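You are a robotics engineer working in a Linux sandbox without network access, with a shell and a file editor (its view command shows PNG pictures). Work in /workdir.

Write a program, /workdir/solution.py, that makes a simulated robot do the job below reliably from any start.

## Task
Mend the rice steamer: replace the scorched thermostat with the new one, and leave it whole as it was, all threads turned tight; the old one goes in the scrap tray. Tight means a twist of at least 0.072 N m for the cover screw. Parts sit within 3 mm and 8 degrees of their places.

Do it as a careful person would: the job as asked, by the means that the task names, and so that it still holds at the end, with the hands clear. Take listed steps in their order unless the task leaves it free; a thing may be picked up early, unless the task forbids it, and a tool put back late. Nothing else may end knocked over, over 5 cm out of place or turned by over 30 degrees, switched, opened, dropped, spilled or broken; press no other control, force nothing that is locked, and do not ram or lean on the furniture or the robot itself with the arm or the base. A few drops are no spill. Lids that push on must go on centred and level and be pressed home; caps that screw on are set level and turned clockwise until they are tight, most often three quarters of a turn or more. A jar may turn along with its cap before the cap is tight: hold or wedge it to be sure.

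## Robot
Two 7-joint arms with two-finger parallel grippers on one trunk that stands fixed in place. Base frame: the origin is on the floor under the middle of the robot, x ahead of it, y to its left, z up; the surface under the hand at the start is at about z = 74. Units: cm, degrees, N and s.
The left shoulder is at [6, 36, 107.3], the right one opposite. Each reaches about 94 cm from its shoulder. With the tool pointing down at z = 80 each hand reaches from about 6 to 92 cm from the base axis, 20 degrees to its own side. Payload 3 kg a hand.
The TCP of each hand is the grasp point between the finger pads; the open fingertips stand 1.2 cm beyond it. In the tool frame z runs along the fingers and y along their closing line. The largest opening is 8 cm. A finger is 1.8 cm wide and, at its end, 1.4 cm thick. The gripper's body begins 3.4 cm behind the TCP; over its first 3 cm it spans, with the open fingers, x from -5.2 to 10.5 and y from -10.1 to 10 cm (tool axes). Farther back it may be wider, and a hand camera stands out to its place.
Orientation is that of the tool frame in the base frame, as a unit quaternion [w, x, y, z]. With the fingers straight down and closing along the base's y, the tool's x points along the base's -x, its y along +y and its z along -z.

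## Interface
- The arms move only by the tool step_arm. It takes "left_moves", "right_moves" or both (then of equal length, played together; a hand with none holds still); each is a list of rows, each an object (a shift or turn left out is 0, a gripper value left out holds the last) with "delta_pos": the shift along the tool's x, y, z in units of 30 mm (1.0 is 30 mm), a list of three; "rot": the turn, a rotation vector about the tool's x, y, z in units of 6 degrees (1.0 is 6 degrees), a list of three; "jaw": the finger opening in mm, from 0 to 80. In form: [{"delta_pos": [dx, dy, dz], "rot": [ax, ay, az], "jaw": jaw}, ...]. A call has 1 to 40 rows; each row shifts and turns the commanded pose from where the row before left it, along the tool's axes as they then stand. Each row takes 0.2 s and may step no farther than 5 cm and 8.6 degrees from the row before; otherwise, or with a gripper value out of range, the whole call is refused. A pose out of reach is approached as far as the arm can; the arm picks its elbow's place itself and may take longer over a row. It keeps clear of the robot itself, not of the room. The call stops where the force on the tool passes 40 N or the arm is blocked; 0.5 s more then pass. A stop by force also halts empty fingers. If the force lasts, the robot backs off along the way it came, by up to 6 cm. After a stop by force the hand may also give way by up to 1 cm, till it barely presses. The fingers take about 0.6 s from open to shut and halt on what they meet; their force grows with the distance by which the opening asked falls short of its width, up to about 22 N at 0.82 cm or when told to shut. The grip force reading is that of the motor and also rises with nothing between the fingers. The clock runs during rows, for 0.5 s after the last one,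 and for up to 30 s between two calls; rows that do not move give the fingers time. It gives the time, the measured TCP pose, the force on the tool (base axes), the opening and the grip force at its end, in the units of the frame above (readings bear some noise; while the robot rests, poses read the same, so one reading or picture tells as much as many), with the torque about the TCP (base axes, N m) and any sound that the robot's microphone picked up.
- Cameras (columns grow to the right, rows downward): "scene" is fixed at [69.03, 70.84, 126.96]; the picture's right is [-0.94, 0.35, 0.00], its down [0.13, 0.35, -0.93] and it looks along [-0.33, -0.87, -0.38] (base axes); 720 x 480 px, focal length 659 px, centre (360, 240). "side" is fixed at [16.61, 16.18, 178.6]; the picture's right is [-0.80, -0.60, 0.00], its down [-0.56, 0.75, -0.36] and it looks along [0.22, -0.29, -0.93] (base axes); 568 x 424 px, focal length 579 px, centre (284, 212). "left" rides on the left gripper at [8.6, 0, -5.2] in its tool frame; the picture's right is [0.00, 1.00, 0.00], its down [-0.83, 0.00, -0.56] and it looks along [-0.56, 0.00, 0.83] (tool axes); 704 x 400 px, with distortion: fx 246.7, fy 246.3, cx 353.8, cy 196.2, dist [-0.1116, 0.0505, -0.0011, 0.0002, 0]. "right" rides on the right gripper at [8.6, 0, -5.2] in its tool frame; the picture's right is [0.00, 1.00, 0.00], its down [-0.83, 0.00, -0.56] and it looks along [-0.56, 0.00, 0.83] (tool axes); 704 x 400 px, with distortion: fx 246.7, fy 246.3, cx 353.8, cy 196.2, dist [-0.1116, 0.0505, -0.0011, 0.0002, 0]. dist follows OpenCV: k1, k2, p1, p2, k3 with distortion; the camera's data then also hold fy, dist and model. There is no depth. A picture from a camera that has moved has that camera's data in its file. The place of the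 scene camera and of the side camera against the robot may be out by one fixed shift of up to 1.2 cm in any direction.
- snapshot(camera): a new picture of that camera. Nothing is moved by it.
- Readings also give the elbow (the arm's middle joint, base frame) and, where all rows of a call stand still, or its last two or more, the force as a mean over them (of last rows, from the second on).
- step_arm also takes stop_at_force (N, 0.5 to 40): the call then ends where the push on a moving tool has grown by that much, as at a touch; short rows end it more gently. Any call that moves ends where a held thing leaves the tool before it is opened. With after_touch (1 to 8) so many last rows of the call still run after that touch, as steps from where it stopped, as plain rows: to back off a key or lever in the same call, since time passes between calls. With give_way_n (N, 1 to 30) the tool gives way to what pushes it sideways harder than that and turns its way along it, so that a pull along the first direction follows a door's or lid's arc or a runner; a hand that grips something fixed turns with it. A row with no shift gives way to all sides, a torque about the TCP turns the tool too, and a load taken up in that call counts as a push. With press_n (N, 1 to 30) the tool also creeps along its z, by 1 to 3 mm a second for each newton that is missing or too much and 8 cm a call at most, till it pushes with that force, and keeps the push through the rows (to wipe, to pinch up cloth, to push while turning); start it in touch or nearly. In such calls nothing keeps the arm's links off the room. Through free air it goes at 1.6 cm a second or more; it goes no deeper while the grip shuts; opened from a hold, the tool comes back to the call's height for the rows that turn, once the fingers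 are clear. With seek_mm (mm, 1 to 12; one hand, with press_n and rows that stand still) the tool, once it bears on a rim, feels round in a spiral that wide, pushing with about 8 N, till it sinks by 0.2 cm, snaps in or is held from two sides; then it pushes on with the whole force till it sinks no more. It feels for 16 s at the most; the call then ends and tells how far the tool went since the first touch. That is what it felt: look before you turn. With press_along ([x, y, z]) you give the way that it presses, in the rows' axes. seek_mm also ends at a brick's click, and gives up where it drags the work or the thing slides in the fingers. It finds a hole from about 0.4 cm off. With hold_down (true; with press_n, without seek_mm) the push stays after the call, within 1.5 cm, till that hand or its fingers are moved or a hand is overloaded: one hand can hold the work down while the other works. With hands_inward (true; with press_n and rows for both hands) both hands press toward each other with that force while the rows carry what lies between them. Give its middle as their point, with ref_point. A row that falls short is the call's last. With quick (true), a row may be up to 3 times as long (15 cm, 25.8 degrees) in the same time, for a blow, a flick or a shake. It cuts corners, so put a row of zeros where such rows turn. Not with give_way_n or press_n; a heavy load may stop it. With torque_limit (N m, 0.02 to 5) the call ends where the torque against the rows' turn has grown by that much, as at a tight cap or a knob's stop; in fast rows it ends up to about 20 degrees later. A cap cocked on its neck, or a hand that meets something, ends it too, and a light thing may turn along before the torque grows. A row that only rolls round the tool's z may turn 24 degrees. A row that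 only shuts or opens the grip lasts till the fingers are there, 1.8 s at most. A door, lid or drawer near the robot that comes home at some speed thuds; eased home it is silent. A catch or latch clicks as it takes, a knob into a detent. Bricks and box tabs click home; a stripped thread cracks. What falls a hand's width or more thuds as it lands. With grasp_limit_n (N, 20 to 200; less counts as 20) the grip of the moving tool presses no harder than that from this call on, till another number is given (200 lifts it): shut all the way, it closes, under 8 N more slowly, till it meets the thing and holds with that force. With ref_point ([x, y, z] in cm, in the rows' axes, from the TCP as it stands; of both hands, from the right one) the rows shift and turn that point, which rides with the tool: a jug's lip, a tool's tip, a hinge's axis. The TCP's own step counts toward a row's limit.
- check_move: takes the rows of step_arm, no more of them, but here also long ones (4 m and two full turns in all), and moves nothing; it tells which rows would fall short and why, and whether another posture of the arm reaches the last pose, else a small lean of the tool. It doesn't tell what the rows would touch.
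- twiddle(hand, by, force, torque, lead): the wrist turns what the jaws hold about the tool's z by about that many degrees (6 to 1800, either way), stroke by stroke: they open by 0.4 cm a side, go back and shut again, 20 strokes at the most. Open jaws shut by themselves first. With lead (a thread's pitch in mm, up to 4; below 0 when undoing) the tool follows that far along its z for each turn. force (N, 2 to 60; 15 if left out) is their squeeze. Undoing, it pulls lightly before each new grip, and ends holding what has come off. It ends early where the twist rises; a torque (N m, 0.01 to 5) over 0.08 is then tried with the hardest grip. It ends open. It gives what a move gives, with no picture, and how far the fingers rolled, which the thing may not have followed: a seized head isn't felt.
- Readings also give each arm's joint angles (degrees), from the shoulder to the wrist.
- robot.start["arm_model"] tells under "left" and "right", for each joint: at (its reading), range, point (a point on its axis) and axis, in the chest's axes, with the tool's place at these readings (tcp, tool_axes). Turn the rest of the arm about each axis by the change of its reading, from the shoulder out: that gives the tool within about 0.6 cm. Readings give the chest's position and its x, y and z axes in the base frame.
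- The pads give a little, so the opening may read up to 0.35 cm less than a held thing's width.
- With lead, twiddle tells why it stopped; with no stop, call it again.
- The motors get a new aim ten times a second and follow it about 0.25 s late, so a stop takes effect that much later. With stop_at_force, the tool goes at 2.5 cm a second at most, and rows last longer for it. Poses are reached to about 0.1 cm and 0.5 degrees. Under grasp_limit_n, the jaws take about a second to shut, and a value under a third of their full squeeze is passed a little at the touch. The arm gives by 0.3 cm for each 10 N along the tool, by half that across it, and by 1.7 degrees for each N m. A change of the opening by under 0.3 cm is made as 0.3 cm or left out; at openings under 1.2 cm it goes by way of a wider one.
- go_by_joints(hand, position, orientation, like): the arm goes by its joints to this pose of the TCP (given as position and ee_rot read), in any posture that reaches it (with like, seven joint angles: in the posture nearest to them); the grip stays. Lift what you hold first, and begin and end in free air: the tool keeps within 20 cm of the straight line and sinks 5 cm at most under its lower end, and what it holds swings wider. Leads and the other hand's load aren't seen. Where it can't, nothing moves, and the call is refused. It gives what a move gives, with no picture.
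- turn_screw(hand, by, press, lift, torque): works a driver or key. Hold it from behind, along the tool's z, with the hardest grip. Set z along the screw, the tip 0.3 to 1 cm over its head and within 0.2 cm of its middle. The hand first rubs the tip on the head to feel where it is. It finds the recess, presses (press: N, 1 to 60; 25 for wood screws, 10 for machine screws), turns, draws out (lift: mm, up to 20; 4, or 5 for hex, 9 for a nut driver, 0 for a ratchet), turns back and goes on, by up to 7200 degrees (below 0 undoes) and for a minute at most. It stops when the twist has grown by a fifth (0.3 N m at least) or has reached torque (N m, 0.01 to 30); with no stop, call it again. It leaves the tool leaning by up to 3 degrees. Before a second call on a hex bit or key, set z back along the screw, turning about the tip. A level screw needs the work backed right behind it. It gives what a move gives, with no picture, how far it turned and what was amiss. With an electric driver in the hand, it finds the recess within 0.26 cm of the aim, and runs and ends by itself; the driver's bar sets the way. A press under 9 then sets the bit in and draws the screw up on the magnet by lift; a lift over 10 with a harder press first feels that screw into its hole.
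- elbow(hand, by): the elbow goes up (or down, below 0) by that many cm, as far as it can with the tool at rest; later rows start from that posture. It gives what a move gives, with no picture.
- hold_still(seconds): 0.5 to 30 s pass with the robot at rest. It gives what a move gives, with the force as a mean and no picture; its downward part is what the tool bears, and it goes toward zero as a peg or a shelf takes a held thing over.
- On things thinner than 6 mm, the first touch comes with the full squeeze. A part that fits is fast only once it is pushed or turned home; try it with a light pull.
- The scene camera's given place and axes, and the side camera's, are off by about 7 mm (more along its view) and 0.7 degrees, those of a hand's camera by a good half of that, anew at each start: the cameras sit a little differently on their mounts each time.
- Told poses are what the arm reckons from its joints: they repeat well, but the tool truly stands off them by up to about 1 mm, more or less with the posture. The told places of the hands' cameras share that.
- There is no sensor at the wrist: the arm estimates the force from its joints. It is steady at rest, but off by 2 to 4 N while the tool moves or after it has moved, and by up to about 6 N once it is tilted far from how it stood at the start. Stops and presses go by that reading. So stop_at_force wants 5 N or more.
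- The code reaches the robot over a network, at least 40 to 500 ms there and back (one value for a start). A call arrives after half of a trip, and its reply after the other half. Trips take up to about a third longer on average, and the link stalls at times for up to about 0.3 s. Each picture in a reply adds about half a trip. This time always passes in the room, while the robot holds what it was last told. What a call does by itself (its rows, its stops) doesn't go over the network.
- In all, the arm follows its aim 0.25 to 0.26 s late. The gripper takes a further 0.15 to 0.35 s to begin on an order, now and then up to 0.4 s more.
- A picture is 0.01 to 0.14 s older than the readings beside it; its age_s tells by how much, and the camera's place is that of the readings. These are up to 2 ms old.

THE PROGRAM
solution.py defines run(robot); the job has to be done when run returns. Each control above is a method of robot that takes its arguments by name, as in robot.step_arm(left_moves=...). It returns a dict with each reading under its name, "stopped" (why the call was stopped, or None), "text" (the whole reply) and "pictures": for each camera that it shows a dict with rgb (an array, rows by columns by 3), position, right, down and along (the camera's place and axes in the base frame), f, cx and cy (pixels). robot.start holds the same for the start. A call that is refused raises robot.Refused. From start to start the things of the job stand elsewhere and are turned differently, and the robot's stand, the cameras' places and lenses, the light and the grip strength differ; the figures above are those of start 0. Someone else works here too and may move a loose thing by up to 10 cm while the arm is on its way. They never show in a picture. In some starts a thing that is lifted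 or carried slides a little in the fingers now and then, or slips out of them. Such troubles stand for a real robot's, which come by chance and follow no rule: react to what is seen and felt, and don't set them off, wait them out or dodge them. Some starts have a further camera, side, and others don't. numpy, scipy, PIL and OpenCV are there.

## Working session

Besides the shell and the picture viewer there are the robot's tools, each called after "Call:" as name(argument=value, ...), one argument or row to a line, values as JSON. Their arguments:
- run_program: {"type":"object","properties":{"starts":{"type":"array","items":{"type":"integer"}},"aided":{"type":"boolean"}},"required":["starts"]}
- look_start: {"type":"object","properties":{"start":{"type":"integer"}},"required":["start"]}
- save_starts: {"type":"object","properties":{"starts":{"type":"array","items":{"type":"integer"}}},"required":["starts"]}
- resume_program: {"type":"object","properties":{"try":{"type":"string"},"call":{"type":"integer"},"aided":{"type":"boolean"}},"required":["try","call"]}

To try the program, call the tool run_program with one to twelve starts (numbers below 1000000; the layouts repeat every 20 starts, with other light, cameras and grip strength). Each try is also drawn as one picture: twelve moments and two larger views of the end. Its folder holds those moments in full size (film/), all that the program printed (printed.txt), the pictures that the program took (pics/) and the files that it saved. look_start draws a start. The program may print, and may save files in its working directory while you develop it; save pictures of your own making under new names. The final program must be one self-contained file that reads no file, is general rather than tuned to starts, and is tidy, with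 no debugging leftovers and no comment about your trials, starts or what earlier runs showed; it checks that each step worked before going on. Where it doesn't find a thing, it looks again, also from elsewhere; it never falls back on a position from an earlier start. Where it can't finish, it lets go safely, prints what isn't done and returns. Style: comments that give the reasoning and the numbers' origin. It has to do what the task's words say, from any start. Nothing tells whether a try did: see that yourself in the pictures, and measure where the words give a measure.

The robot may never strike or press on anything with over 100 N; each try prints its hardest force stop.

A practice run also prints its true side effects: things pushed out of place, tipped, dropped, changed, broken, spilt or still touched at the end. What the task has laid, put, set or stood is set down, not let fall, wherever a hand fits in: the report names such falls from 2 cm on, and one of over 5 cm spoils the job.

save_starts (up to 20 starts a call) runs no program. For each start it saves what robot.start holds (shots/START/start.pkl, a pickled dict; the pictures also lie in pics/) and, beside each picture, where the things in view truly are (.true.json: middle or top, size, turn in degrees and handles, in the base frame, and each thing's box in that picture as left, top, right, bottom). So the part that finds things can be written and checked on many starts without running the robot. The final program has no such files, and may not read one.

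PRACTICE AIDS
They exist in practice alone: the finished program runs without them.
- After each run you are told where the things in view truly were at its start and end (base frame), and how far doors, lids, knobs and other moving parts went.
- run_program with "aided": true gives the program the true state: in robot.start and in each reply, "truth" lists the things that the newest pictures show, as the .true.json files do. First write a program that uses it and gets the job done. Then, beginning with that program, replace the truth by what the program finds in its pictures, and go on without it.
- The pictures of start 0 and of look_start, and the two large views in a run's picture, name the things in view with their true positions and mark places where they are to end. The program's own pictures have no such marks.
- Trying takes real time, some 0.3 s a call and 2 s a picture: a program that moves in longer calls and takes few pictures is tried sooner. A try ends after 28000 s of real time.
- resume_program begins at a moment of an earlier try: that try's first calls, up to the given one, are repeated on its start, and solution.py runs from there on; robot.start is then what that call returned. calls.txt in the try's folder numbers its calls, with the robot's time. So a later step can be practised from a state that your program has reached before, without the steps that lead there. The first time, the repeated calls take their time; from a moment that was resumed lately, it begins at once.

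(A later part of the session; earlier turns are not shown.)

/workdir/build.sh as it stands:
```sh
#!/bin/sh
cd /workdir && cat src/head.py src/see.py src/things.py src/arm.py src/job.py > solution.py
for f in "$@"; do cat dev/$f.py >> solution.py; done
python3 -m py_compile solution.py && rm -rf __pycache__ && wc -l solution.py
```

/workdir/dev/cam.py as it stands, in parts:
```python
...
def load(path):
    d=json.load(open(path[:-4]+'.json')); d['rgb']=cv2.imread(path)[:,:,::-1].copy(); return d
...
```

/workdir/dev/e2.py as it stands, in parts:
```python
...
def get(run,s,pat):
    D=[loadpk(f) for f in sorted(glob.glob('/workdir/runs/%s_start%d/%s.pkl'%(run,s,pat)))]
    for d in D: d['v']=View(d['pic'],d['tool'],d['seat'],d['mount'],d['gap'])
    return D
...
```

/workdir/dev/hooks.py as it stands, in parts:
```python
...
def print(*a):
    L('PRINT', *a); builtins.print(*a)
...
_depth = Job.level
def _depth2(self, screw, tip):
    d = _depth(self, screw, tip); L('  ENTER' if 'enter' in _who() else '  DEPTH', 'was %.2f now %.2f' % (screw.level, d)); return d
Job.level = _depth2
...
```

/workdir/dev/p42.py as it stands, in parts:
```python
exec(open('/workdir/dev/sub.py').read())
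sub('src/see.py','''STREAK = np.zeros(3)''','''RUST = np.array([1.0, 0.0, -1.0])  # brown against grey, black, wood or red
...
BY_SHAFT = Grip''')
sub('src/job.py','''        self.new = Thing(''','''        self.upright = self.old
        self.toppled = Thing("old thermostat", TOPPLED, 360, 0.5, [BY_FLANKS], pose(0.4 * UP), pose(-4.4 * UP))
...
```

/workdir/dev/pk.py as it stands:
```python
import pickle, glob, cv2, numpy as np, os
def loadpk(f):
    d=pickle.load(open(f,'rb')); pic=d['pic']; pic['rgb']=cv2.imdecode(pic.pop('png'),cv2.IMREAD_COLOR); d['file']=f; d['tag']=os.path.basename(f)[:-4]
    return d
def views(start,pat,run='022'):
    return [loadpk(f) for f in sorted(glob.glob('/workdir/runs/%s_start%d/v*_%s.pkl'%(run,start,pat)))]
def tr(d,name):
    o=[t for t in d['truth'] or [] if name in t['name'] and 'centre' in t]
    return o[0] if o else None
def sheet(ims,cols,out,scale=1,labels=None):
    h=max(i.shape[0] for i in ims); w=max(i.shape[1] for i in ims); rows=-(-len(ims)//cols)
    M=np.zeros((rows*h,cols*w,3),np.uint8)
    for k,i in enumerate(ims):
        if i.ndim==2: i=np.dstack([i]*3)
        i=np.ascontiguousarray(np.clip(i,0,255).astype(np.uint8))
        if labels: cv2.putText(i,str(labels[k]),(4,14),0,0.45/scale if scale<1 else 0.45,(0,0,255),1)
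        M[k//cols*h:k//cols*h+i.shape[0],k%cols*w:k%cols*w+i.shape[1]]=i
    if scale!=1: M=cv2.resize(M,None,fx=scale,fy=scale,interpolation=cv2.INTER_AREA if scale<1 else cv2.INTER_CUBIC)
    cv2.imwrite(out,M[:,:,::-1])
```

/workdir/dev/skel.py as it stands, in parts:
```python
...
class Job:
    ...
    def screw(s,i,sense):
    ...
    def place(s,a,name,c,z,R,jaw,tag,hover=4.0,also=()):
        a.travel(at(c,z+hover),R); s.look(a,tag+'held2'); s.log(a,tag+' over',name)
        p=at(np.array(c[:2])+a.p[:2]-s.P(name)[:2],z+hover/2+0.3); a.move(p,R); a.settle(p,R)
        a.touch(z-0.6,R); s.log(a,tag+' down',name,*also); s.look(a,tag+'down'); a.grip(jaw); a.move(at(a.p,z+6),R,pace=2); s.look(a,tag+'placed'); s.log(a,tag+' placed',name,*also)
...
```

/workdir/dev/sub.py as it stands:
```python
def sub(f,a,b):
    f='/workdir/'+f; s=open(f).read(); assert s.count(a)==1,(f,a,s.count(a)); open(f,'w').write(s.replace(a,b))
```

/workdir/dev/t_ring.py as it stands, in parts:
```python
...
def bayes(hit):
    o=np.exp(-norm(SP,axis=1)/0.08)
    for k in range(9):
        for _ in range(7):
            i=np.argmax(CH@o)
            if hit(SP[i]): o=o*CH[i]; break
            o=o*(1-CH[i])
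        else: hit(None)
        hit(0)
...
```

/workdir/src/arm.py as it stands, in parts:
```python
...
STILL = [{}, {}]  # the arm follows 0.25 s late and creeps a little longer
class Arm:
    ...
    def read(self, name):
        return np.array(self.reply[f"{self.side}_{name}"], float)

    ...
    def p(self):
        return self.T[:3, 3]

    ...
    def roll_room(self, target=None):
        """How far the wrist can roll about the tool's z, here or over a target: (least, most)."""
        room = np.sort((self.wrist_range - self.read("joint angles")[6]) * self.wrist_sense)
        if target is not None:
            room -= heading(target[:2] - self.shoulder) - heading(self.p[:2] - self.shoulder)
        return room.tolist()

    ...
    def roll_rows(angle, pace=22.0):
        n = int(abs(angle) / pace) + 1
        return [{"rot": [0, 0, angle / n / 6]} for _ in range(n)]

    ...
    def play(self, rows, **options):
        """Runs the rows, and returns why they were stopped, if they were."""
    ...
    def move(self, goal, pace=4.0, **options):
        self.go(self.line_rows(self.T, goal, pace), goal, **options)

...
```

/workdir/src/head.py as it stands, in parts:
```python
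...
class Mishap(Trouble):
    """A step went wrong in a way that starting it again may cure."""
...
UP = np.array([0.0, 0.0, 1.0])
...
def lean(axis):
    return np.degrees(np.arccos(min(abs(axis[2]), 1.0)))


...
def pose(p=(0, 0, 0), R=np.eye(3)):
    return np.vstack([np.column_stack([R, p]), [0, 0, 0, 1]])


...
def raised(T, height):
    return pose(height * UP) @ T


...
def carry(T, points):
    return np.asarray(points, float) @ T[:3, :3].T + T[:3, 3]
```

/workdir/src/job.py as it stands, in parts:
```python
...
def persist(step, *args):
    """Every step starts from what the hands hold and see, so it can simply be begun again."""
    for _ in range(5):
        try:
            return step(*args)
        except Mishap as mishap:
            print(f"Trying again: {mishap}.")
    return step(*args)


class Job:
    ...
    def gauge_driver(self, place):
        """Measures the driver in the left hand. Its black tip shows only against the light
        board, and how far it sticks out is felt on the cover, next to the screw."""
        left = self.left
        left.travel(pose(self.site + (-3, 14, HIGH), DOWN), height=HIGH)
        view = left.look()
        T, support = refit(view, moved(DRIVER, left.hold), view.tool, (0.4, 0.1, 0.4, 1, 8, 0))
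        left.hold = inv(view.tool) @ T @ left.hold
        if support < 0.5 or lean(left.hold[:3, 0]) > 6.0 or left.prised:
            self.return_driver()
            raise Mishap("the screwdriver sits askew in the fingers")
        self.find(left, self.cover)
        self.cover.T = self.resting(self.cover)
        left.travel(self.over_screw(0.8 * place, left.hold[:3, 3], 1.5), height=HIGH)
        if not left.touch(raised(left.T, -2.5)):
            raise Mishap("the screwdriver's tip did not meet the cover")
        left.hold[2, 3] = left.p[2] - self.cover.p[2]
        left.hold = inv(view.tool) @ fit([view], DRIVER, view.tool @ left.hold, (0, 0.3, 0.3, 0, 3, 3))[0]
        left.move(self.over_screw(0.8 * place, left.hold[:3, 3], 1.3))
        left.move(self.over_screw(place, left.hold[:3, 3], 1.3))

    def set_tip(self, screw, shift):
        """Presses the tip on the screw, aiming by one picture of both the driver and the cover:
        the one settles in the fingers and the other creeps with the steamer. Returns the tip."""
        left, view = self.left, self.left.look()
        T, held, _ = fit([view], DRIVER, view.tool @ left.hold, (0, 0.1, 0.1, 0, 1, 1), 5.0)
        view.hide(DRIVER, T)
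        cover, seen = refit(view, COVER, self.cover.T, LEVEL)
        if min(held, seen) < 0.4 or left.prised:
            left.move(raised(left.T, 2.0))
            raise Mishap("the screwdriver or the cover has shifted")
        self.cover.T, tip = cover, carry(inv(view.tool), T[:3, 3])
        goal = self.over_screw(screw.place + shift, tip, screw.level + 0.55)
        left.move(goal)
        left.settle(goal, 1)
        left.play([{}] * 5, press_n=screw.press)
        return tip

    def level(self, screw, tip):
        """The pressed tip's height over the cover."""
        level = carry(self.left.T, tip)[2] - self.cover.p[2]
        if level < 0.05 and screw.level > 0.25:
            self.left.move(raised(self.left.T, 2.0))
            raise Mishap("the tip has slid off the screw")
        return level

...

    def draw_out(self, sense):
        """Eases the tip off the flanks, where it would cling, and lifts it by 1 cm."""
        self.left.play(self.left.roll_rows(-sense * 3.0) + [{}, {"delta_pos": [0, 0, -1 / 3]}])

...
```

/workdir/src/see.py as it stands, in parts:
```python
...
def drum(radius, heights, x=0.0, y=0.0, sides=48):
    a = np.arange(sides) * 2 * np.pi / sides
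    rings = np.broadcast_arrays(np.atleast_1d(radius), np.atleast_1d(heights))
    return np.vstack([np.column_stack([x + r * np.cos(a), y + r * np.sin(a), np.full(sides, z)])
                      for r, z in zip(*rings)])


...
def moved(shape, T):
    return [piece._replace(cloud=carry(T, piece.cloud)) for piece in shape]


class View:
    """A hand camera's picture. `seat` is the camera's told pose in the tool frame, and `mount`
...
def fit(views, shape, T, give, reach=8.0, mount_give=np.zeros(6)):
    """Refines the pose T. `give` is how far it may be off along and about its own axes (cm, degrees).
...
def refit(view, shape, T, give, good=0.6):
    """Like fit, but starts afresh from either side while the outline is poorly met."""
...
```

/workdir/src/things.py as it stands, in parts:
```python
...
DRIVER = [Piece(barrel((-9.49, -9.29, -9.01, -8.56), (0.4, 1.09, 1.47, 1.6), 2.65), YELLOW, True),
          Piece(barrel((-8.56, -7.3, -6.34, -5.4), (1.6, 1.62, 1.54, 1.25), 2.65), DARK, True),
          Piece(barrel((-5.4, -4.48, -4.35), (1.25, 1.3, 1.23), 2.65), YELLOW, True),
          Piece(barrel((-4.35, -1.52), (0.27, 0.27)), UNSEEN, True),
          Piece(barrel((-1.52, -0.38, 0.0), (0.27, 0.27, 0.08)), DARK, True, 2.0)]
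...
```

```bash
cd /workdir && cat > dev/t_228b.py <<'E'
exec(open('/workdir/dev/e2.py').read())
import json,copy
d0=get('061',228,'v*set_tip')[13]; seat,mount,floor=d0['seat'],d0['mount'],d0['floor']; hold0=d0['hold']
for f in sorted(glob.glob('/workdir/runs/060_start228/pics/*_left.json')):
    n=int(f.split('/')[-1][:3])
    if n<238 or n>770: continue
    pic=json.load(open(f)); pic={k:(np.array(v) if isinstance(v,list) else v) for k,v in pic.items()}; pic['rgb']=cv2.imread(f[:-4]+'png')[...,::-1]
    tool=pose(pic['position']-floor*UP,np.column_stack([pic[k] for k in('right','down','along')]))@inv(seat)
    if lean(tool[:3,2])>20: continue
    v=View(pic,tool,seat,mount,3.1); it=inv(tool)
    T,q=refit(v,moved(DRIVER,hold0),tool,(0.3,0.1,0.15,1,5,0),0.9); h=it@T@hold0
    if tool[2,3]>26: hold=h; print('gauge',h[:3,3]); continue
    T1,q1,_=fit([v],DRIVER,tool@hold,(0,0.1,0.1,0,1,1),5.0); h1=it@T1
    T2,q2,_=fit([v],moved(DRIVER,hold),tool,(0.1,0.1,0.1,1,3,0)); h2=it@T2@hold
    T3,q3,_=fit([v],DRIVER,tool@h2,(0,0.1,0.1,0,1,1),5.0); h3=it@T3
    print(n,'wide',h[:3,3],'%.1f %.2f'%(lean(h[:3,0]),q),'| old',h1[:3,3]-h[:3,3],'%.1f %.2f'%(lean(h1[:3,0]),q1),'| D',h2[:3,3]-h[:3,3],'%.1f %.2f'%(lean(h2[:3,0]),q2))
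E
python3 dev/t_228b.py
```

```text
gauge [-0.2   0.1   7.41]
gauge [-0.2   0.1   7.41]
250 wide [-0.16  0.1   7.35] 1.5 0.85 | old [-0.03  0.    0.06] 1.5 0.83 | D [-0.01  0.    0.02] 1.5 0.83
255 wide [-0.17  0.12  7.37] 1.7 0.80 | old [-0.02  0.    0.04] 1.6 0.76 | D [-0.02 -0.01  0.01] 1.6 0.76
261 wide [-0.2   0.1   7.37] 1.5 0.75 | old [-0.02  0.    0.04] 1.5 0.72 | D [-0.01  0.    0.  ] 1.5 0.74
266 wide [-0.23  0.07  7.28] 2.2 0.81 | old [-0.01  0.03  0.13] 1.5 0.74 | D [0.   0.04 0.1 ] 1.6 0.73
271 wide [-0.21  0.1   7.38] 1.5 0.78 | old [-0.01  0.    0.03] 1.5 0.77 | D [-0.01  0.    0.01] 1.6 0.77
276 wide [-0.23  0.1   7.38] 1.5 0.78 | old [-0.01  0.    0.03] 1.5 0.75 | D [-0.05 -0.02 -0.04] 2.0 0.74
284 wide [-0.12  0.04  7.34] 0.9 0.80 | old [-0.04  0.01  0.07] 0.8 0.73 | D [-0.01 -0.    0.01] 0.8 0.77
289 wide [-0.1   0.09  7.35] 1.2 0.80 | old [-0.02  0.01  0.06] 1.3 0.76 | D [-0.01 -0.01  0.  ] 1.1 0.79
295 wide [-0.15  0.04  7.29] 1.5 0.81 | old [-0.    0.04  0.12] 1.3 0.75 | D [-0.01  0.01  0.02] 1.4 0.77
302 wide [-0.19  0.06  7.3 ] 1.7 0.79 | old [-0.    0.04  0.11] 1.4 0.77 | D [-0.02  0.01  0.04] 1.5 0.79
310 wide [-0.03  0.07  7.34] 1.0 0.80 | old [-0.13  0.03  0.07] 1.3 0.76 | D [-0.16 -0.   -0.01] 1.4 0.77
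315 wide [-0.18  0.06  7.3 ] 1.5 0.82 | old [-0.04  0.02  0.11] 1.0 0.75 | D [-0.01  0.01  0.02] 1.4 0.82
323 wide [-0.44  0.26  7.32] 3.6 0.79 | old [ 0.09 -0.03  0.09] 2.4 0.66 | D [-0.05 -0.03 -0.02] 4.0 0.76
328 wide [-0.45  0.25  7.32] 3.6 0.79 | old [ 0.03 -0.01  0.08] 3.0 0.71 | D [-0.04 -0.02 -0.02] 3.9 0.75
332 wide [-0.48  0.25  7.31] 3.8 0.79 | old [ 0.02 -0.    0.09] 3.2 0.74 | D [-0.    0.    0.01] 3.8 0.77
337 wide [-0.64  0.22  7.3 ] 4.9 0.77 | old [ 0.19 -0.01  0.11] 2.6 0.69 | D [0.07 0.03 0.03] 4.0 0.74
343 wide [-0.47  0.22  7.28] 3.4 0.77 | old [ 0.03 -0.01  0.13] 2.5 0.73 | D [-0.08  0.02  0.05] 3.8 0.75
348 wide [-0.52  0.22  7.28] 3.7 0.79 | old [ 0.04 -0.    0.12] 2.7 0.73 | D [-0.02  0.01  0.02] 3.8 0.76
353 wide [-0.64  0.22  7.19] 5.6 0.80 | old [ 0.2  -0.    0.21] 2.5 0.67 | D [0.13 0.02 0.09] 3.7 0.73
358 wide [-0.51  0.2   7.28] 3.6 0.80 | old [ 0.05 -0.    0.13] 2.5 0.71 | D [-0.01  0.    0.02] 3.5 0.77
366 wide [-0.02  0.07  7.26] 0.6 0.81 | old [-0.07  0.03  0.15] 1.9 0.69 | D [-0.    0.01  0.03] 0.9 0.79
370 wide [-0.03  0.08  7.28] 0.7 0.83 | old [-0.08  0.    0.13] 1.0 0.71 | D [-0.01  0.    0.01] 0.7 0.82
377 wide [-0.44  0.2   7.26] 3.5 0.81 | old [0.02 0.02 0.15] 2.6 0.67 | D [-0.01  0.    0.01] 3.5 0.81
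383 wide [-0.46  0.23  7.26] 3.6 0.83 | old [-0.   -0.    0.14] 2.8 0.67 | D [-0.07 -0.03  0.01] 4.0 0.74
388 wide [-0.45  0.23  7.28] 3.4 0.77 | old [ 0.04 -0.01  0.12] 2.5 0.64 | D [-0.02  0.01  0.01] 3.6 0.78
393 wide [-0.46  0.21  7.28] 3.2 0.81 | old [ 0.03 -0.03  0.13] 2.0 0.75 | D [-0.15 -0.01  0.  ] 4.4 0.75
398 wide [-0.46  0.22  7.25] 3.4 0.80 | old [ 0.01 -0.01  0.15] 2.3 0.73 | D [-0.15 -0.01 -0.01] 4.7 0.75
403 wide [-0.69  0.21  7.19] 5.2 0.80 | old [ 0.03 -0.02  0.21] 3.3 0.64 | D [-0.13  0.02  0.05] 6.0 0.76
409 wide [-0.73  0.22  7.22] 5.2 0.78 | old [ 0.12 -0.    0.18] 3.1 0.61 | D [-0.03  0.01  0.03] 5.3 0.74
414 wide [-1.05  0.23  7.17] 7.8 0.72 | old [ 0.27 -0.02  0.23] 4.0 0.47 | D [-0.01 -0.    0.02] 7.7 0.70
421 wide [0.05 0.08 7.19] 0.8 0.77 | old [-0.12  0.01  0.22] 1.7 0.65 | D [-0.01  0.    0.02] 0.9 0.75
426 wide [0.   0.08 7.2 ] 0.7 0.77 | old [-0.1   0.02  0.21] 1.9 0.54 | D [-0.01  0.    0.02] 0.8 0.71
434 wide [-0.48  0.36  7.21] 4.1 0.77 | old [-0.07 -0.04  0.19] 3.1 0.61 | D [-0.08 -0.02  0.01] 4.6 0.76
439 wide [-0.6   0.33  7.2 ] 4.9 0.74 | old [ 0.02 -0.01  0.2 ] 3.4 0.59 | D [-0.01  0.    0.01] 4.9 0.77
444 wide [-0.6   0.33  7.22] 4.8 0.75 | old [0.05 0.01 0.18] 3.5 0.60 | D [-0.01  0.    0.01] 4.8 0.77
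450 wide [-0.58  0.34  7.23] 4.3 0.75 | old [ 0.02 -0.04  0.17] 2.9 0.63 | D [-0.19 -0.01 -0.01] 5.8 0.72
455 wide [-0.7   0.35  7.15] 5.4 0.76 | old [ 0.09 -0.    0.25] 3.5 0.61 | D [-0.18 -0.01  0.03] 6.7 0.77
460 wide [-0.68  0.33  7.11] 5.5 0.76 | old [ 0.07 -0.1   0.29] 2.8 0.54 | D [-0.16  0.    0.02] 6.8 0.71
464 wide [-0.84  0.33  7.06] 7.2 0.74 | old [ 0.22 -0.02  0.34] 3.2 0.56 | D [-0.02  0.01  0.04] 7.1 0.74
469 wide [-0.7   0.34  7.16] 5.4 0.77 | old [ 0.06 -0.02  0.24] 3.4 0.61 | D [-0.19 -0.01 -0.01] 7.0 0.73
477 wide [0.11 0.15 7.16] 1.6 0.77 | old [-0.09  0.    0.25] 3.0 0.66 | D [0.   0.   0.01] 1.7 0.76
482 wide [0.09 0.16 7.1 ] 1.3 0.80 | old [-0.14  0.02  0.31] 2.7 0.56 | D [-0.01 -0.01  0.02] 1.3 0.76
489 wide [-0.31  0.34  7.15] 3.3 0.73 | old [-0.05 -0.02  0.26] 2.4 0.63 | D [-0.01  0.    0.02] 3.2 0.75
494 wide [-0.53  0.44  7.09] 5.0 0.77 | old [-0.03  0.01  0.31] 4.0 0.59 | D [-0.12  0.01  0.03] 5.8 0.72
500 wide [-0.52  0.46  7.13] 4.9 0.73 | old [-0.12 -0.06  0.27] 3.8 0.52 | D [-0.19 -0.02  0.01] 6.1 0.67
505 wide [-0.63  0.46  7.15] 5.6 0.79 | old [ 0.03 -0.1   0.25] 3.5 0.54 | D [-0.08 -0.03 -0.02] 6.1 0.74
510 wide [-0.89  0.46  7.05] 7.7 0.76 | old [ 0.1  -0.07  0.35] 4.6 0.42 | D [-0.01  0.01  0.03] 7.6 0.75
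515 wide [-1.17  0.28  7.03] 8.8 0.70 | old [ 0.81 -0.15  0.38] 1.9 0.27 | D [-0.01 -0.01  0.03] 8.6 0.71
gauge [-1.25  0.33  7.04]
gauge [-0.12  0.13  7.43]
gauge [-0.2   0.1   7.41]
587 wide [-0.07  0.11  7.4 ] 1.2 0.80 | old [-0.13 -0.01  0.01] 1.4 0.78 | D [-0.12 -0.02 -0.02] 1.5 0.77
592 wide [-0.3   0.2   7.35] 2.3 0.81 | old [-0.01 -0.    0.05] 2.1 0.84 | D [-0.21  0.01 -0.01] 4.1 0.74
597 wide [-0.66  0.3   7.3 ] 5.1 0.76 | old [ 0.13 -0.01  0.09] 3.7 0.70 | D [-0.08  0.01  0.01] 5.9 0.74
602 wide [-0.55  0.28  7.32] 4.2 0.76 | old [ 0.09 -0.03  0.08] 3.2 0.76 | D [ 0.01  0.   -0.  ] 4.2 0.76
607 wide [-0.72  0.34  7.31] 5.9 0.78 | old [ 0.18 -0.07  0.08] 3.6 0.75 | D [ 0.03 -0.01  0.01] 5.5 0.73
612 wide [-0.83  0.23  7.31] 5.9 0.76 | old [ 0.15 -0.02  0.09] 4.3 0.68 | D [0. 0. 0.] 5.9 0.75
617 wide [-0.8   0.27  7.27] 6.3 0.74 | old [ 0.2  -0.03  0.13] 3.9 0.62 | D [-0.01  0.    0.01] 6.3 0.73
623 wide [-1.03  0.24  7.29] 7.4 0.75 | old [0.32 0.01 0.11] 4.5 0.49 | D [0. 0. 0.] 7.4 0.74
630 wide [-0.01  0.14  7.31] 1.1 0.77 | old [-0.07 -0.    0.1 ] 1.3 0.77 | D [-0.01 -0.    0.01] 1.1 0.74
635 wide [-0.05  0.13  7.31] 1.1 0.80 | old [-0.06 -0.    0.1 ] 1.1 0.76 | D [-0.    0.    0.01] 1.1 0.81
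640 wide [0.11 0.11 7.3 ] 1.4 0.78 | old [-0.11 -0.01  0.11] 1.5 0.72 | D [-0.01 -0.    0.01] 1.4 0.76
645 wide [0.45 0.05 7.27] 3.3 0.81 | old [-0.53  0.04  0.14] 1.2 0.53 | D [-0.01  0.    0.01] 3.4 0.80
652 wide [0.32 0.31 7.22] 3.3 0.78 | old [-0.16 -0.01  0.19] 3.8 0.64 | D [-0.02 -0.    0.02] 3.4 0.77
657 wide [0.51 0.26 7.23] 4.4 0.79 | old [-0.6  -0.03  0.18] 1.9 0.42 | D [ 0.   -0.    0.02] 4.6 0.74
664 wide [-0.12  0.53  7.23] 4.0 0.76 | old [-0.17 -0.2   0.17] 2.0 0.53 | D [-0.19 -0.01 -0.02] 4.4 0.74
671 wide [0.11 0.53 7.18] 4.2 0.80 | old [-0.15 -0.39  0.22] 1.4 0.46 | D [ 0. -0.  0.] 4.2 0.80
679 wide [0.14 0.53 7.21] 4.4 0.80 | old [-0.2  -0.42  0.2 ] 1.4 0.47 | D [ 0.15  0.02 -0.  ] 5.5 0.78
686 wide [0.2  0.53 7.14] 4.2 0.81 | old [-0.37 -0.39  0.27] 0.2 0.39 | D [-0.01 -0.01  0.01] 4.2 0.81
gauge [0.18 0.54 7.2 ]
gauge [0.2  0.55 7.2 ]
701 wide [0.19 0.5  7.15] 4.2 0.84 | old [0.   0.04 0.05] 4.8 0.81 | D [0.01 0.03 0.01] 4.5 0.82
709 wide [0.93 0.45 7.07] 7.9 0.80 | old [-0.58  0.02  0.13] 4.8 0.44 | D [ 0.01  0.01 -0.  ] 7.9 0.80
715 wide [ 0.86 -0.14  7.14] 6.3 0.81 | old [-0.53  0.52  0.07] 5.0 0.43 | D [0.05 0.04 0.02] 7.2 0.80
722 wide [ 0.93 -0.13  7.14] 7.0 0.81 | old [-0.62  0.45  0.07] 4.1 0.44 | D [-0.    0.02  0.02] 7.1 0.76
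729 wide [ 1.03 -0.11  7.13] 7.7 0.82 | old [-0.72  0.44  0.08] 4.2 0.39 | D [0.   0.02 0.01] 7.8 0.79
737 wide [ 1.1  -0.11  7.11] 8.2 0.81 | old [-0.83  0.44  0.11] 3.9 0.41 | D [0.01 0.04 0.01] 8.5 0.80
744 wide [ 1.16 -0.1   7.09] 8.7 0.84 | old [-0.94  0.42  0.12] 3.6 0.44 | D [0.01 0.03 0.01] 8.8 0.81
751 wide [ 1.28 -0.06  7.07] 9.6 0.85 | old [-1.05  0.4   0.14] 3.8 0.46 | D [0.   0.02 0.01] 9.7 0.85
759 wide [ 1.39 -0.03  7.05] 10.5 0.81 | old [-1.12  0.42  0.16] 4.3 0.42 | D [-0.01  0.01  0.  ] 10.4 0.78
766 wide [ 1.51 -0.01  7.01] 11.2 0.81 | old [-1.23  0.39  0.2 ] 4.2 0.40 | D [-0.01  0.01  0.01] 11.2 0.80
gauge [ 1.52 -0.01  7.04]
```

```bash
cd /workdir && python3 - <<'E'
import pickle,numpy as np,collections
J=pickle.load(open('/tmp/fits.pkl','rb'))
by=collections.defaultdict(list)
for j in J:
    for t in j: by[t['f'].split('/')[3]].append(t['tips']['old'][1])
print(sorted((round(float(np.median(v)),2),round(float(min(v)),2)) for v in by.values()))
for j in J:
    for i,t in enumerate(j):
        if t['b']<t['a']-0.08: print(t['f'],i,t['a'],t['b'],t['sh'])
E
grep -h "FIT.*gauge_driver" runs/05[569]_*/log.txt runs/061*/log.txt | head -5; grep -c "slid off" runs/0[3-6]*/printed.txt | grep -v ":0"; cat runs/0[4-6]*/printed.txt | cut -c1-90 | sort | uniq -c | sort -rn | head -40
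```

```text
[(0.73, 0.64), (0.73, 0.64), (0.74, 0.61), (0.75, 0.7), (0.76, 0.64), (0.76, 0.69), (0.76, 0.69), (0.76, 0.7), (0.77, 0.69), (0.78, 0.66), (0.78, 0.67), (0.78, 0.69), (0.78, 0.69), (0.78, 0.71), (0.79, 0.67), (0.79, 0.7), (0.79, 0.71), (0.79, 0.72), (0.8, 0.68), (0.8, 0.71), (0.8, 0.72), (0.8, 0.72), (0.8, 0.73), (0.8, 0.74), (0.8, 0.76), (0.81, 0.7), (0.81, 0.76), (0.82, 0.71), (0.82, 0.71), (0.82, 0.75), (0.84, 0.7), (0.85, 0.73)]
/workdir/runs/056_start201/v112_l_tighten_set_tip.pkl 0 0.52 0.42 [0. 0.]
/workdir/runs/056_start201/v115_l_tighten_set_tip.pkl 0 0.52 0.27 [0. 0.]
/workdir/runs/056_start201/v118_l_tighten_set_tip.pkl 0 0.52 0.36 [0. 0.]
/workdir/runs/056_start201/v121_l_tighten_set_tip.pkl 0 0.52 0.27 [0. 0.]
/workdir/runs/056_start201/v124_l_tighten_set_tip.pkl 0 0.52 0.14 [0. 0.]
  183    FIT undo/begin_screw/gauge_driver [54.77 27.71 27.16] y-179.9 l1.1 q 0.86 d [-0.06  0.03 -0.03] [-0.9  -0.52  0.  ] 
  192    FIT undo/begin_screw/gauge_driver [54.88 27.85 19.74] y58.4 l88.9 q 0.84 d [ 0. -0. -0.] [-0.    0.06 -0.06] 
  350    FIT undo/begin_screw/gauge_driver [54.61 27.54 27.  ] y-180.0 l0.0 q 0.86 d [ 0.03 -0.   -0.03] [0.52 0.44 0.  ] 
  360    FIT undo/begin_screw/gauge_driver [54.73 27.64 19.6 ] y74.3 l89.5 q 0.84 d [0.   0.01 0.  ] [ 0.    0.03 -0.07] 
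 1080    FIT tighten/begin_screw/gauge_driver [54.72 27.66 27.04] y-179.9 l0.9 q 0.85 d [-0.04  0.04 -0.03] [-0.97 -0.43  0.  ] 
runs/040_start163/printed.txt:1
runs/056_start201/printed.txt:6
     78 The steamer is mended.
     10 Trying again: the screwdriver slipped out of the fingers.
     10 Trying again: the right hand was stopped on its way.
      7 
      6 Trying again: the tip has slid off the screw.
      5 Trying again: the new thermostat slipped out of the fingers.
      5 Trying again: the fingers did not close on the spring.
      5 Traceback (most recent call last):
      5 <run_path>.Halted: the right hand was stopped on its way
      5     ~~~~~~~^^^^^^^^^^^^^^^^^^^^^^^^^^^^^^^^^^^^^^^^^^^^^^^^^^^^^
      5     self.go(self.line_rows(self.T, goal, pace), goal, **options)
      5     raise Halted(f"the {self.side} hand was stopped on its way")
      4 Trying again: the spring slipped out of the fingers.
      4 Trying again: the screwdriver first had to be moved into the open.
      4 Trying again: the new thermostat first had to be moved into the open.
      4 Trying again: the lever slipped out of the fingers.
      4 Trying again: the fingers did not close on the old thermostat.
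      4 Trying again: the cover slipped out of the fingers.
      4   File "solution.py", line 528, in move
      4   File "solution.py", line 525, in go
      3 Trying again: the screwdriver or the cover has shifted.
      3     ~~~~~~~~~^^^^^^^^^^^^^^^^^^^^^^^^^
      3     ~~~~~~~~~^^^^^^
      3     self.pick(self.right, self.driver)
      3     return step(*args)
      2 the screwdriver first had to be moved into the open
      2 Trying again: the screwdriver sits askew in the fingers.
      2 Trying again: the old thermostat slipped out of the fingers.
      2 Trying again: the fingers did not close on the lever.
      2 Trying again: the cover does not come free.
      2 Stopped: there is no room for a hand at the new thermostat. Not done: seat the new thermos
      2 Stopped: the cover cannot be found. Not done: take off the cover; take out the lever; take
      2   File "solution.py", line 852, in pick
      2   File "solution.py", line 691, in persist
      2   File "solution.py", line 552, in travel
      2     self.move(over)
      2     self.hover(arm, thing, lambda: self.choose_grip(thing)[1])
      2     return _persist(step, *args)
      1 turn _persist(step, *args)
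      1 the fingers were stopped short of the screwdriver
```

```bash
cd /workdir && cat runs/056_start201/printed.txt | cut -c1-200; grep -n "STEP tighten" runs/056_start201/log.txt; awk '/STEP tighten/{f=1} f' runs/056_start201/log.txt | grep -E "ENTER|DEPTH|PRINT|stroke " | cut -c1-260 | head -20
```

```text
Trying again: the fingers were stopped short of the spring.
Trying again: the fingers did not close on the spring.
Trying again: the tip has slid off the screw.
Trying again: the tip has slid off the screw.
Trying again: the tip has slid off the screw.
Trying again: the tip has slid off the screw.
Trying again: the tip has slid off the screw.
Stopped: the tip has slid off the screw. Not done: tighten the first screw; tighten the second screw; put back the screwdriver.
893: 1360 STEP tighten [array([0. , 7.6, 0. ])] floors 75.21 75.26
 1442     l tighten/stroke n3 [57.83 15.97 23.6 ] y84.5 F [0.5 0.6 0.1] Tz 0.12 gap 3.11 J[16  7  5] J7 106.4 E[ 17  32 138]    
 1446   ENTER was 0.52 now 0.49
 1452     l tighten/stroke n23 [57.91 16.1  21.72] y171.3 F [-2.3 -1.7  6.1] Tz 0.15 gap 3.11 J[-4 10 25] J7 -163.7 E[ 19  33 137]  screw [58.1, 12.8, 90.5] y25.0 t72 ; screw [57.9, 0.8, 90.3] y48.0 t0 ; screw [58.0, 16.4, 94.4] y88.0 t84  
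 1454 PRINT Trying again: the tip has slid off the screw.
 1475     l tighten/stroke n3 [57.9  15.96 23.62] y83.8 F [ 1.5 -0.2  0.6] Tz 0.09 gap 3.11 J[10  7 12] J7 106.4 E[ 17  32 138]    
 1481   ENTER was 0.52 now 0.42
 1486     l tighten/stroke n23 [57.85 16.09 21.71] y170.5 F [1.  2.1 5.6] Tz 0.08 gap 3.11 J[-10  10  31] J7 -163.6 E[ 19  34 137]  screw [58.1, 12.7, 90.5] y25.0 t72 ; screw [57.9, 0.8, 90.3] y48.0 t0 ; screw [57.9, 16.4, 94.4] y82.0 t84  
 1488 PRINT Trying again: the tip has slid off the screw.
 1509     l tighten/stroke n3 [57.81 15.92 23.58] y83.4 F [-0.4  0.7  0.1] Tz 0.06 gap 3.11 J[ 6  7 16] J7 106.5 E[ 18  33 138]    
 1514   ENTER was 0.52 now 0.27
 1520     l tighten/stroke n23 [57.89 16.11 21.71] y170.1 F [-1.4 -0.6  6.6] Tz 0.14 gap 3.11 J[-15  11  37] J7 -163.2 E[ 19  34 137]  screw [58.1, 12.7, 90.5] y25.0 t72 ; screw [57.9, 0.8, 90.3] y48.0 t0 ; screw [58.0, 16.4, 94.4] y86.0 t84  
 1521 PRINT Trying again: the tip has slid off the screw.
 1543     l tighten/stroke n3 [57.85 15.87 23.53] y82.7 F [-2.6  0.6  0.4] Tz 0.03 gap 3.11 J[ 2  7 19] J7 106.5 E[ 18  33 138]    
 1548   ENTER was 0.52 now 0.36
 1554     l tighten/stroke n23 [57.85 16.06 21.72] y169.6 F [-0.2  0.4  7.1] Tz 0.02 gap 3.11 J[-18  11  40] J7 -162.4 E[ 19  35 137]  screw [58.1, 12.7, 90.5] y24.0 t72 ; screw [57.9, 0.8, 90.3] y48.0 t0 ; screw [57.9, 16.4, 94.4] y83.0 t83  
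 1555 PRINT Trying again: the tip has slid off the screw.
 1577     l tighten/stroke n3 [57.8  15.95 23.59] y82.0 F [ 2.3  0.2 -1.5] Tz 0.13 gap 3.11 J[-3  8 24] J7 106.0 E[ 18  33 138]    
 1582   ENTER was 0.52 now 0.27
 1588     l tighten/stroke n23 [57.92 16.13 21.7 ] y168.7 F [0.  0.9 4.6] Tz 0.11 gap 3.11 J[-25  13  47] J7 -162.0 E[ 20  36 137]  screw [58.1, 12.7, 90.5] y24.0 t72 ; screw [57.9, 0.8, 90.3] y48.0 t0 ; screw [58.0, 16.4, 94.4] y86.0 t84  
 1589 PRINT Trying again: the tip has slid off the screw.
```

```bash
cd /workdir && python3 - <<'E'
exec(open('/workdir/dev/sub.py').read())
s=open('src/job.py').read()
a=s[s.index('    def level(self, screw, tip):'):s.index('    def draw_out(self, sense):')]
b='''    def level(self, tip):
        """The pressed tip's height over the cover."""
        return carry(self.left.T, tip)[2] - self.cover.p[2]

    def enter(self, screw, lowest):
        """Finds the mouth of the cross, where the tip stands 0.1 cm over its level. The mouth is
        0.2 cm in radius and the aim may be out by more. A tip that misses stands on the head,
        0.3 cm over its level, or beside it, and is tried again round the last good place."""
        for step in (0.0, *drum(0.18, 0.0, sides=6)[[0, 2, 4, 1, 3, 5]]):
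            tip = self.set_tip(screw, screw.shift + step)
            level = self.level(tip)
            if lowest < level < screw.level + 0.2:
                screw.shift += 0.7 * step  # the mouth's middle is likely a little short of the hit
                return tip
            self.left.move(raised(self.left.T, max(screw.level + 1.0 - level, 0.7)))
        return self.set_tip(screw, screw.shift)

    def stroke(self, screw, sense, limit):
        """Three quarters of a turn; sense 1 tightens. The wrist winds back by whole quarters, so
        that the tip meets the cross in step, and the first quarter is slow, to let it drop in.
        The driver can swing between the pads, so the hand first moves over till it is upright.
        Returns the tip, and whether the twist passed the limit."""
        left = self.left
        # A tip as low as the cover is beside the screw, unless that is being run home.
        lowest = -np.inf if sense > 0 and screw.level < 0.25 else 0.05
        back = 90.0 * ((abs(left.roll_room()[sense < 0]) + 5.0) // 90.0)
        left.play(left.roll_rows(-sense * back) + STILL)
        tip = self.enter(screw, lowest)
        rest = min(abs(left.roll_room()[sense > 0]), 273.0) - 90.0
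        rows = [{"delta_pos": [tip[0] / 6, 0, 0]}] * 2
        rows += left.roll_rows(sense * 90.0, 9.1) + left.roll_rows(sense * rest, 17.0)
        tip[0] = 0.0
        stopped = left.play(rows, press_n=screw.press, torque_limit=limit, ref_point=tip.tolist())
        level = self.level(tip)
        if level < lowest:
            left.move(raised(left.T, 2.0))
            raise Mishap("the tip has slid off the screw")
        # A stroke lifts the head by 0.06 cm; much more means that the tip has ridden out.
        screw.level = min(level, screw.level + 0.1)
        return tip, stopped

'''
sub('src/job.py',a,b)
sub('src/job.py','if min(held, seen) < 0.4 or left.prised:','if held < 0.5 or seen < 0.4 or left.prised:')
sub('src/job.py','lean(left.hold[:3, 0]) > 6.0 or left.prised','lean(left.hold[:3, 0]) > 4.0 or left.prised')
sub('src/job.py','''    for _ in range(5):
        try:''','''    for _ in range(7):
        try:''')
sub('dev/hooks.py','''def _depth2(self, screw, tip):
    d = _depth(self, screw, tip);''','''def _depth2(self, tip):
    d = _depth(self, tip); screw = sys._getframe(1).f_locals['screw'];''')
E
grep -h "FIT.*gauge_driver" runs/05[569]_*/log.txt runs/061*/log.txt | wc -l
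python3 - <<'E'
exec(open('/workdir/dev/e2.py').read())
L=[]
for f in sorted(glob.glob('/workdir/runs/0[56]*_start*/v*gauge_driver.pkl')):
    d=loadpk(f); v=View(d['pic'],d['tool'],d['seat'],d['mount'],d['gap'])
    T,q=refit(v,moved(DRIVER,d['hold']),v.tool,(0.4,0.1,0.4,1,8,0)); h=inv(v.tool)@T@d['hold']
    L.append((round(float(lean(h[:3,0])),1),round(float(q),2),f.split('/')[3],f.split('/')[4][:12]))
print(len(L)); print(sorted(L)[::-1][:15])
E
```

```text
348
174
[(2.9, 0.89, '056_start199', 'v024_l_undo_'), (2.7, 0.89, '056_start198', 'v024_l_undo_'), (2.6, 0.89, '056_start204', 'v023_l_undo_'), (2.5, 0.91, '055_start187', 'v054_l_undo_'), (2.5, 0.89, '055_start185', 'v023_l_undo_'), (2.3, 0.93, '061_start232', 'v023_l_undo_'), (2.3, 0.9, '055_start189', 'v023_l_undo_'), (2.3, 0.87, '059_start210', 'v023_l_undo_'), (2.2, 0.87, '055_start186', 'v083_l_tight'), (2.2, 0.85, '056_start199', 'v035_l_undo_'), (2.1, 0.89, '055_start194', 'v072_l_tight'), (2.1, 0.88, '056_start207', 'v023_l_undo_'), (2.1, 0.86, '061_start233', 'v080_l_tight'), (2.1, 0.86, '059_start216', 'v031_l_undo_'), (2.0, 0.9, '061_start234', 'v023_l_undo_')]
```

```bash
cd /workdir && ./build.sh hooks && awk 'length>120' src/*.py | head; df -h /workdir | tail -1
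```

```text
1405 solution.py
/dev/vda        252G   14G   68G  18% /
```

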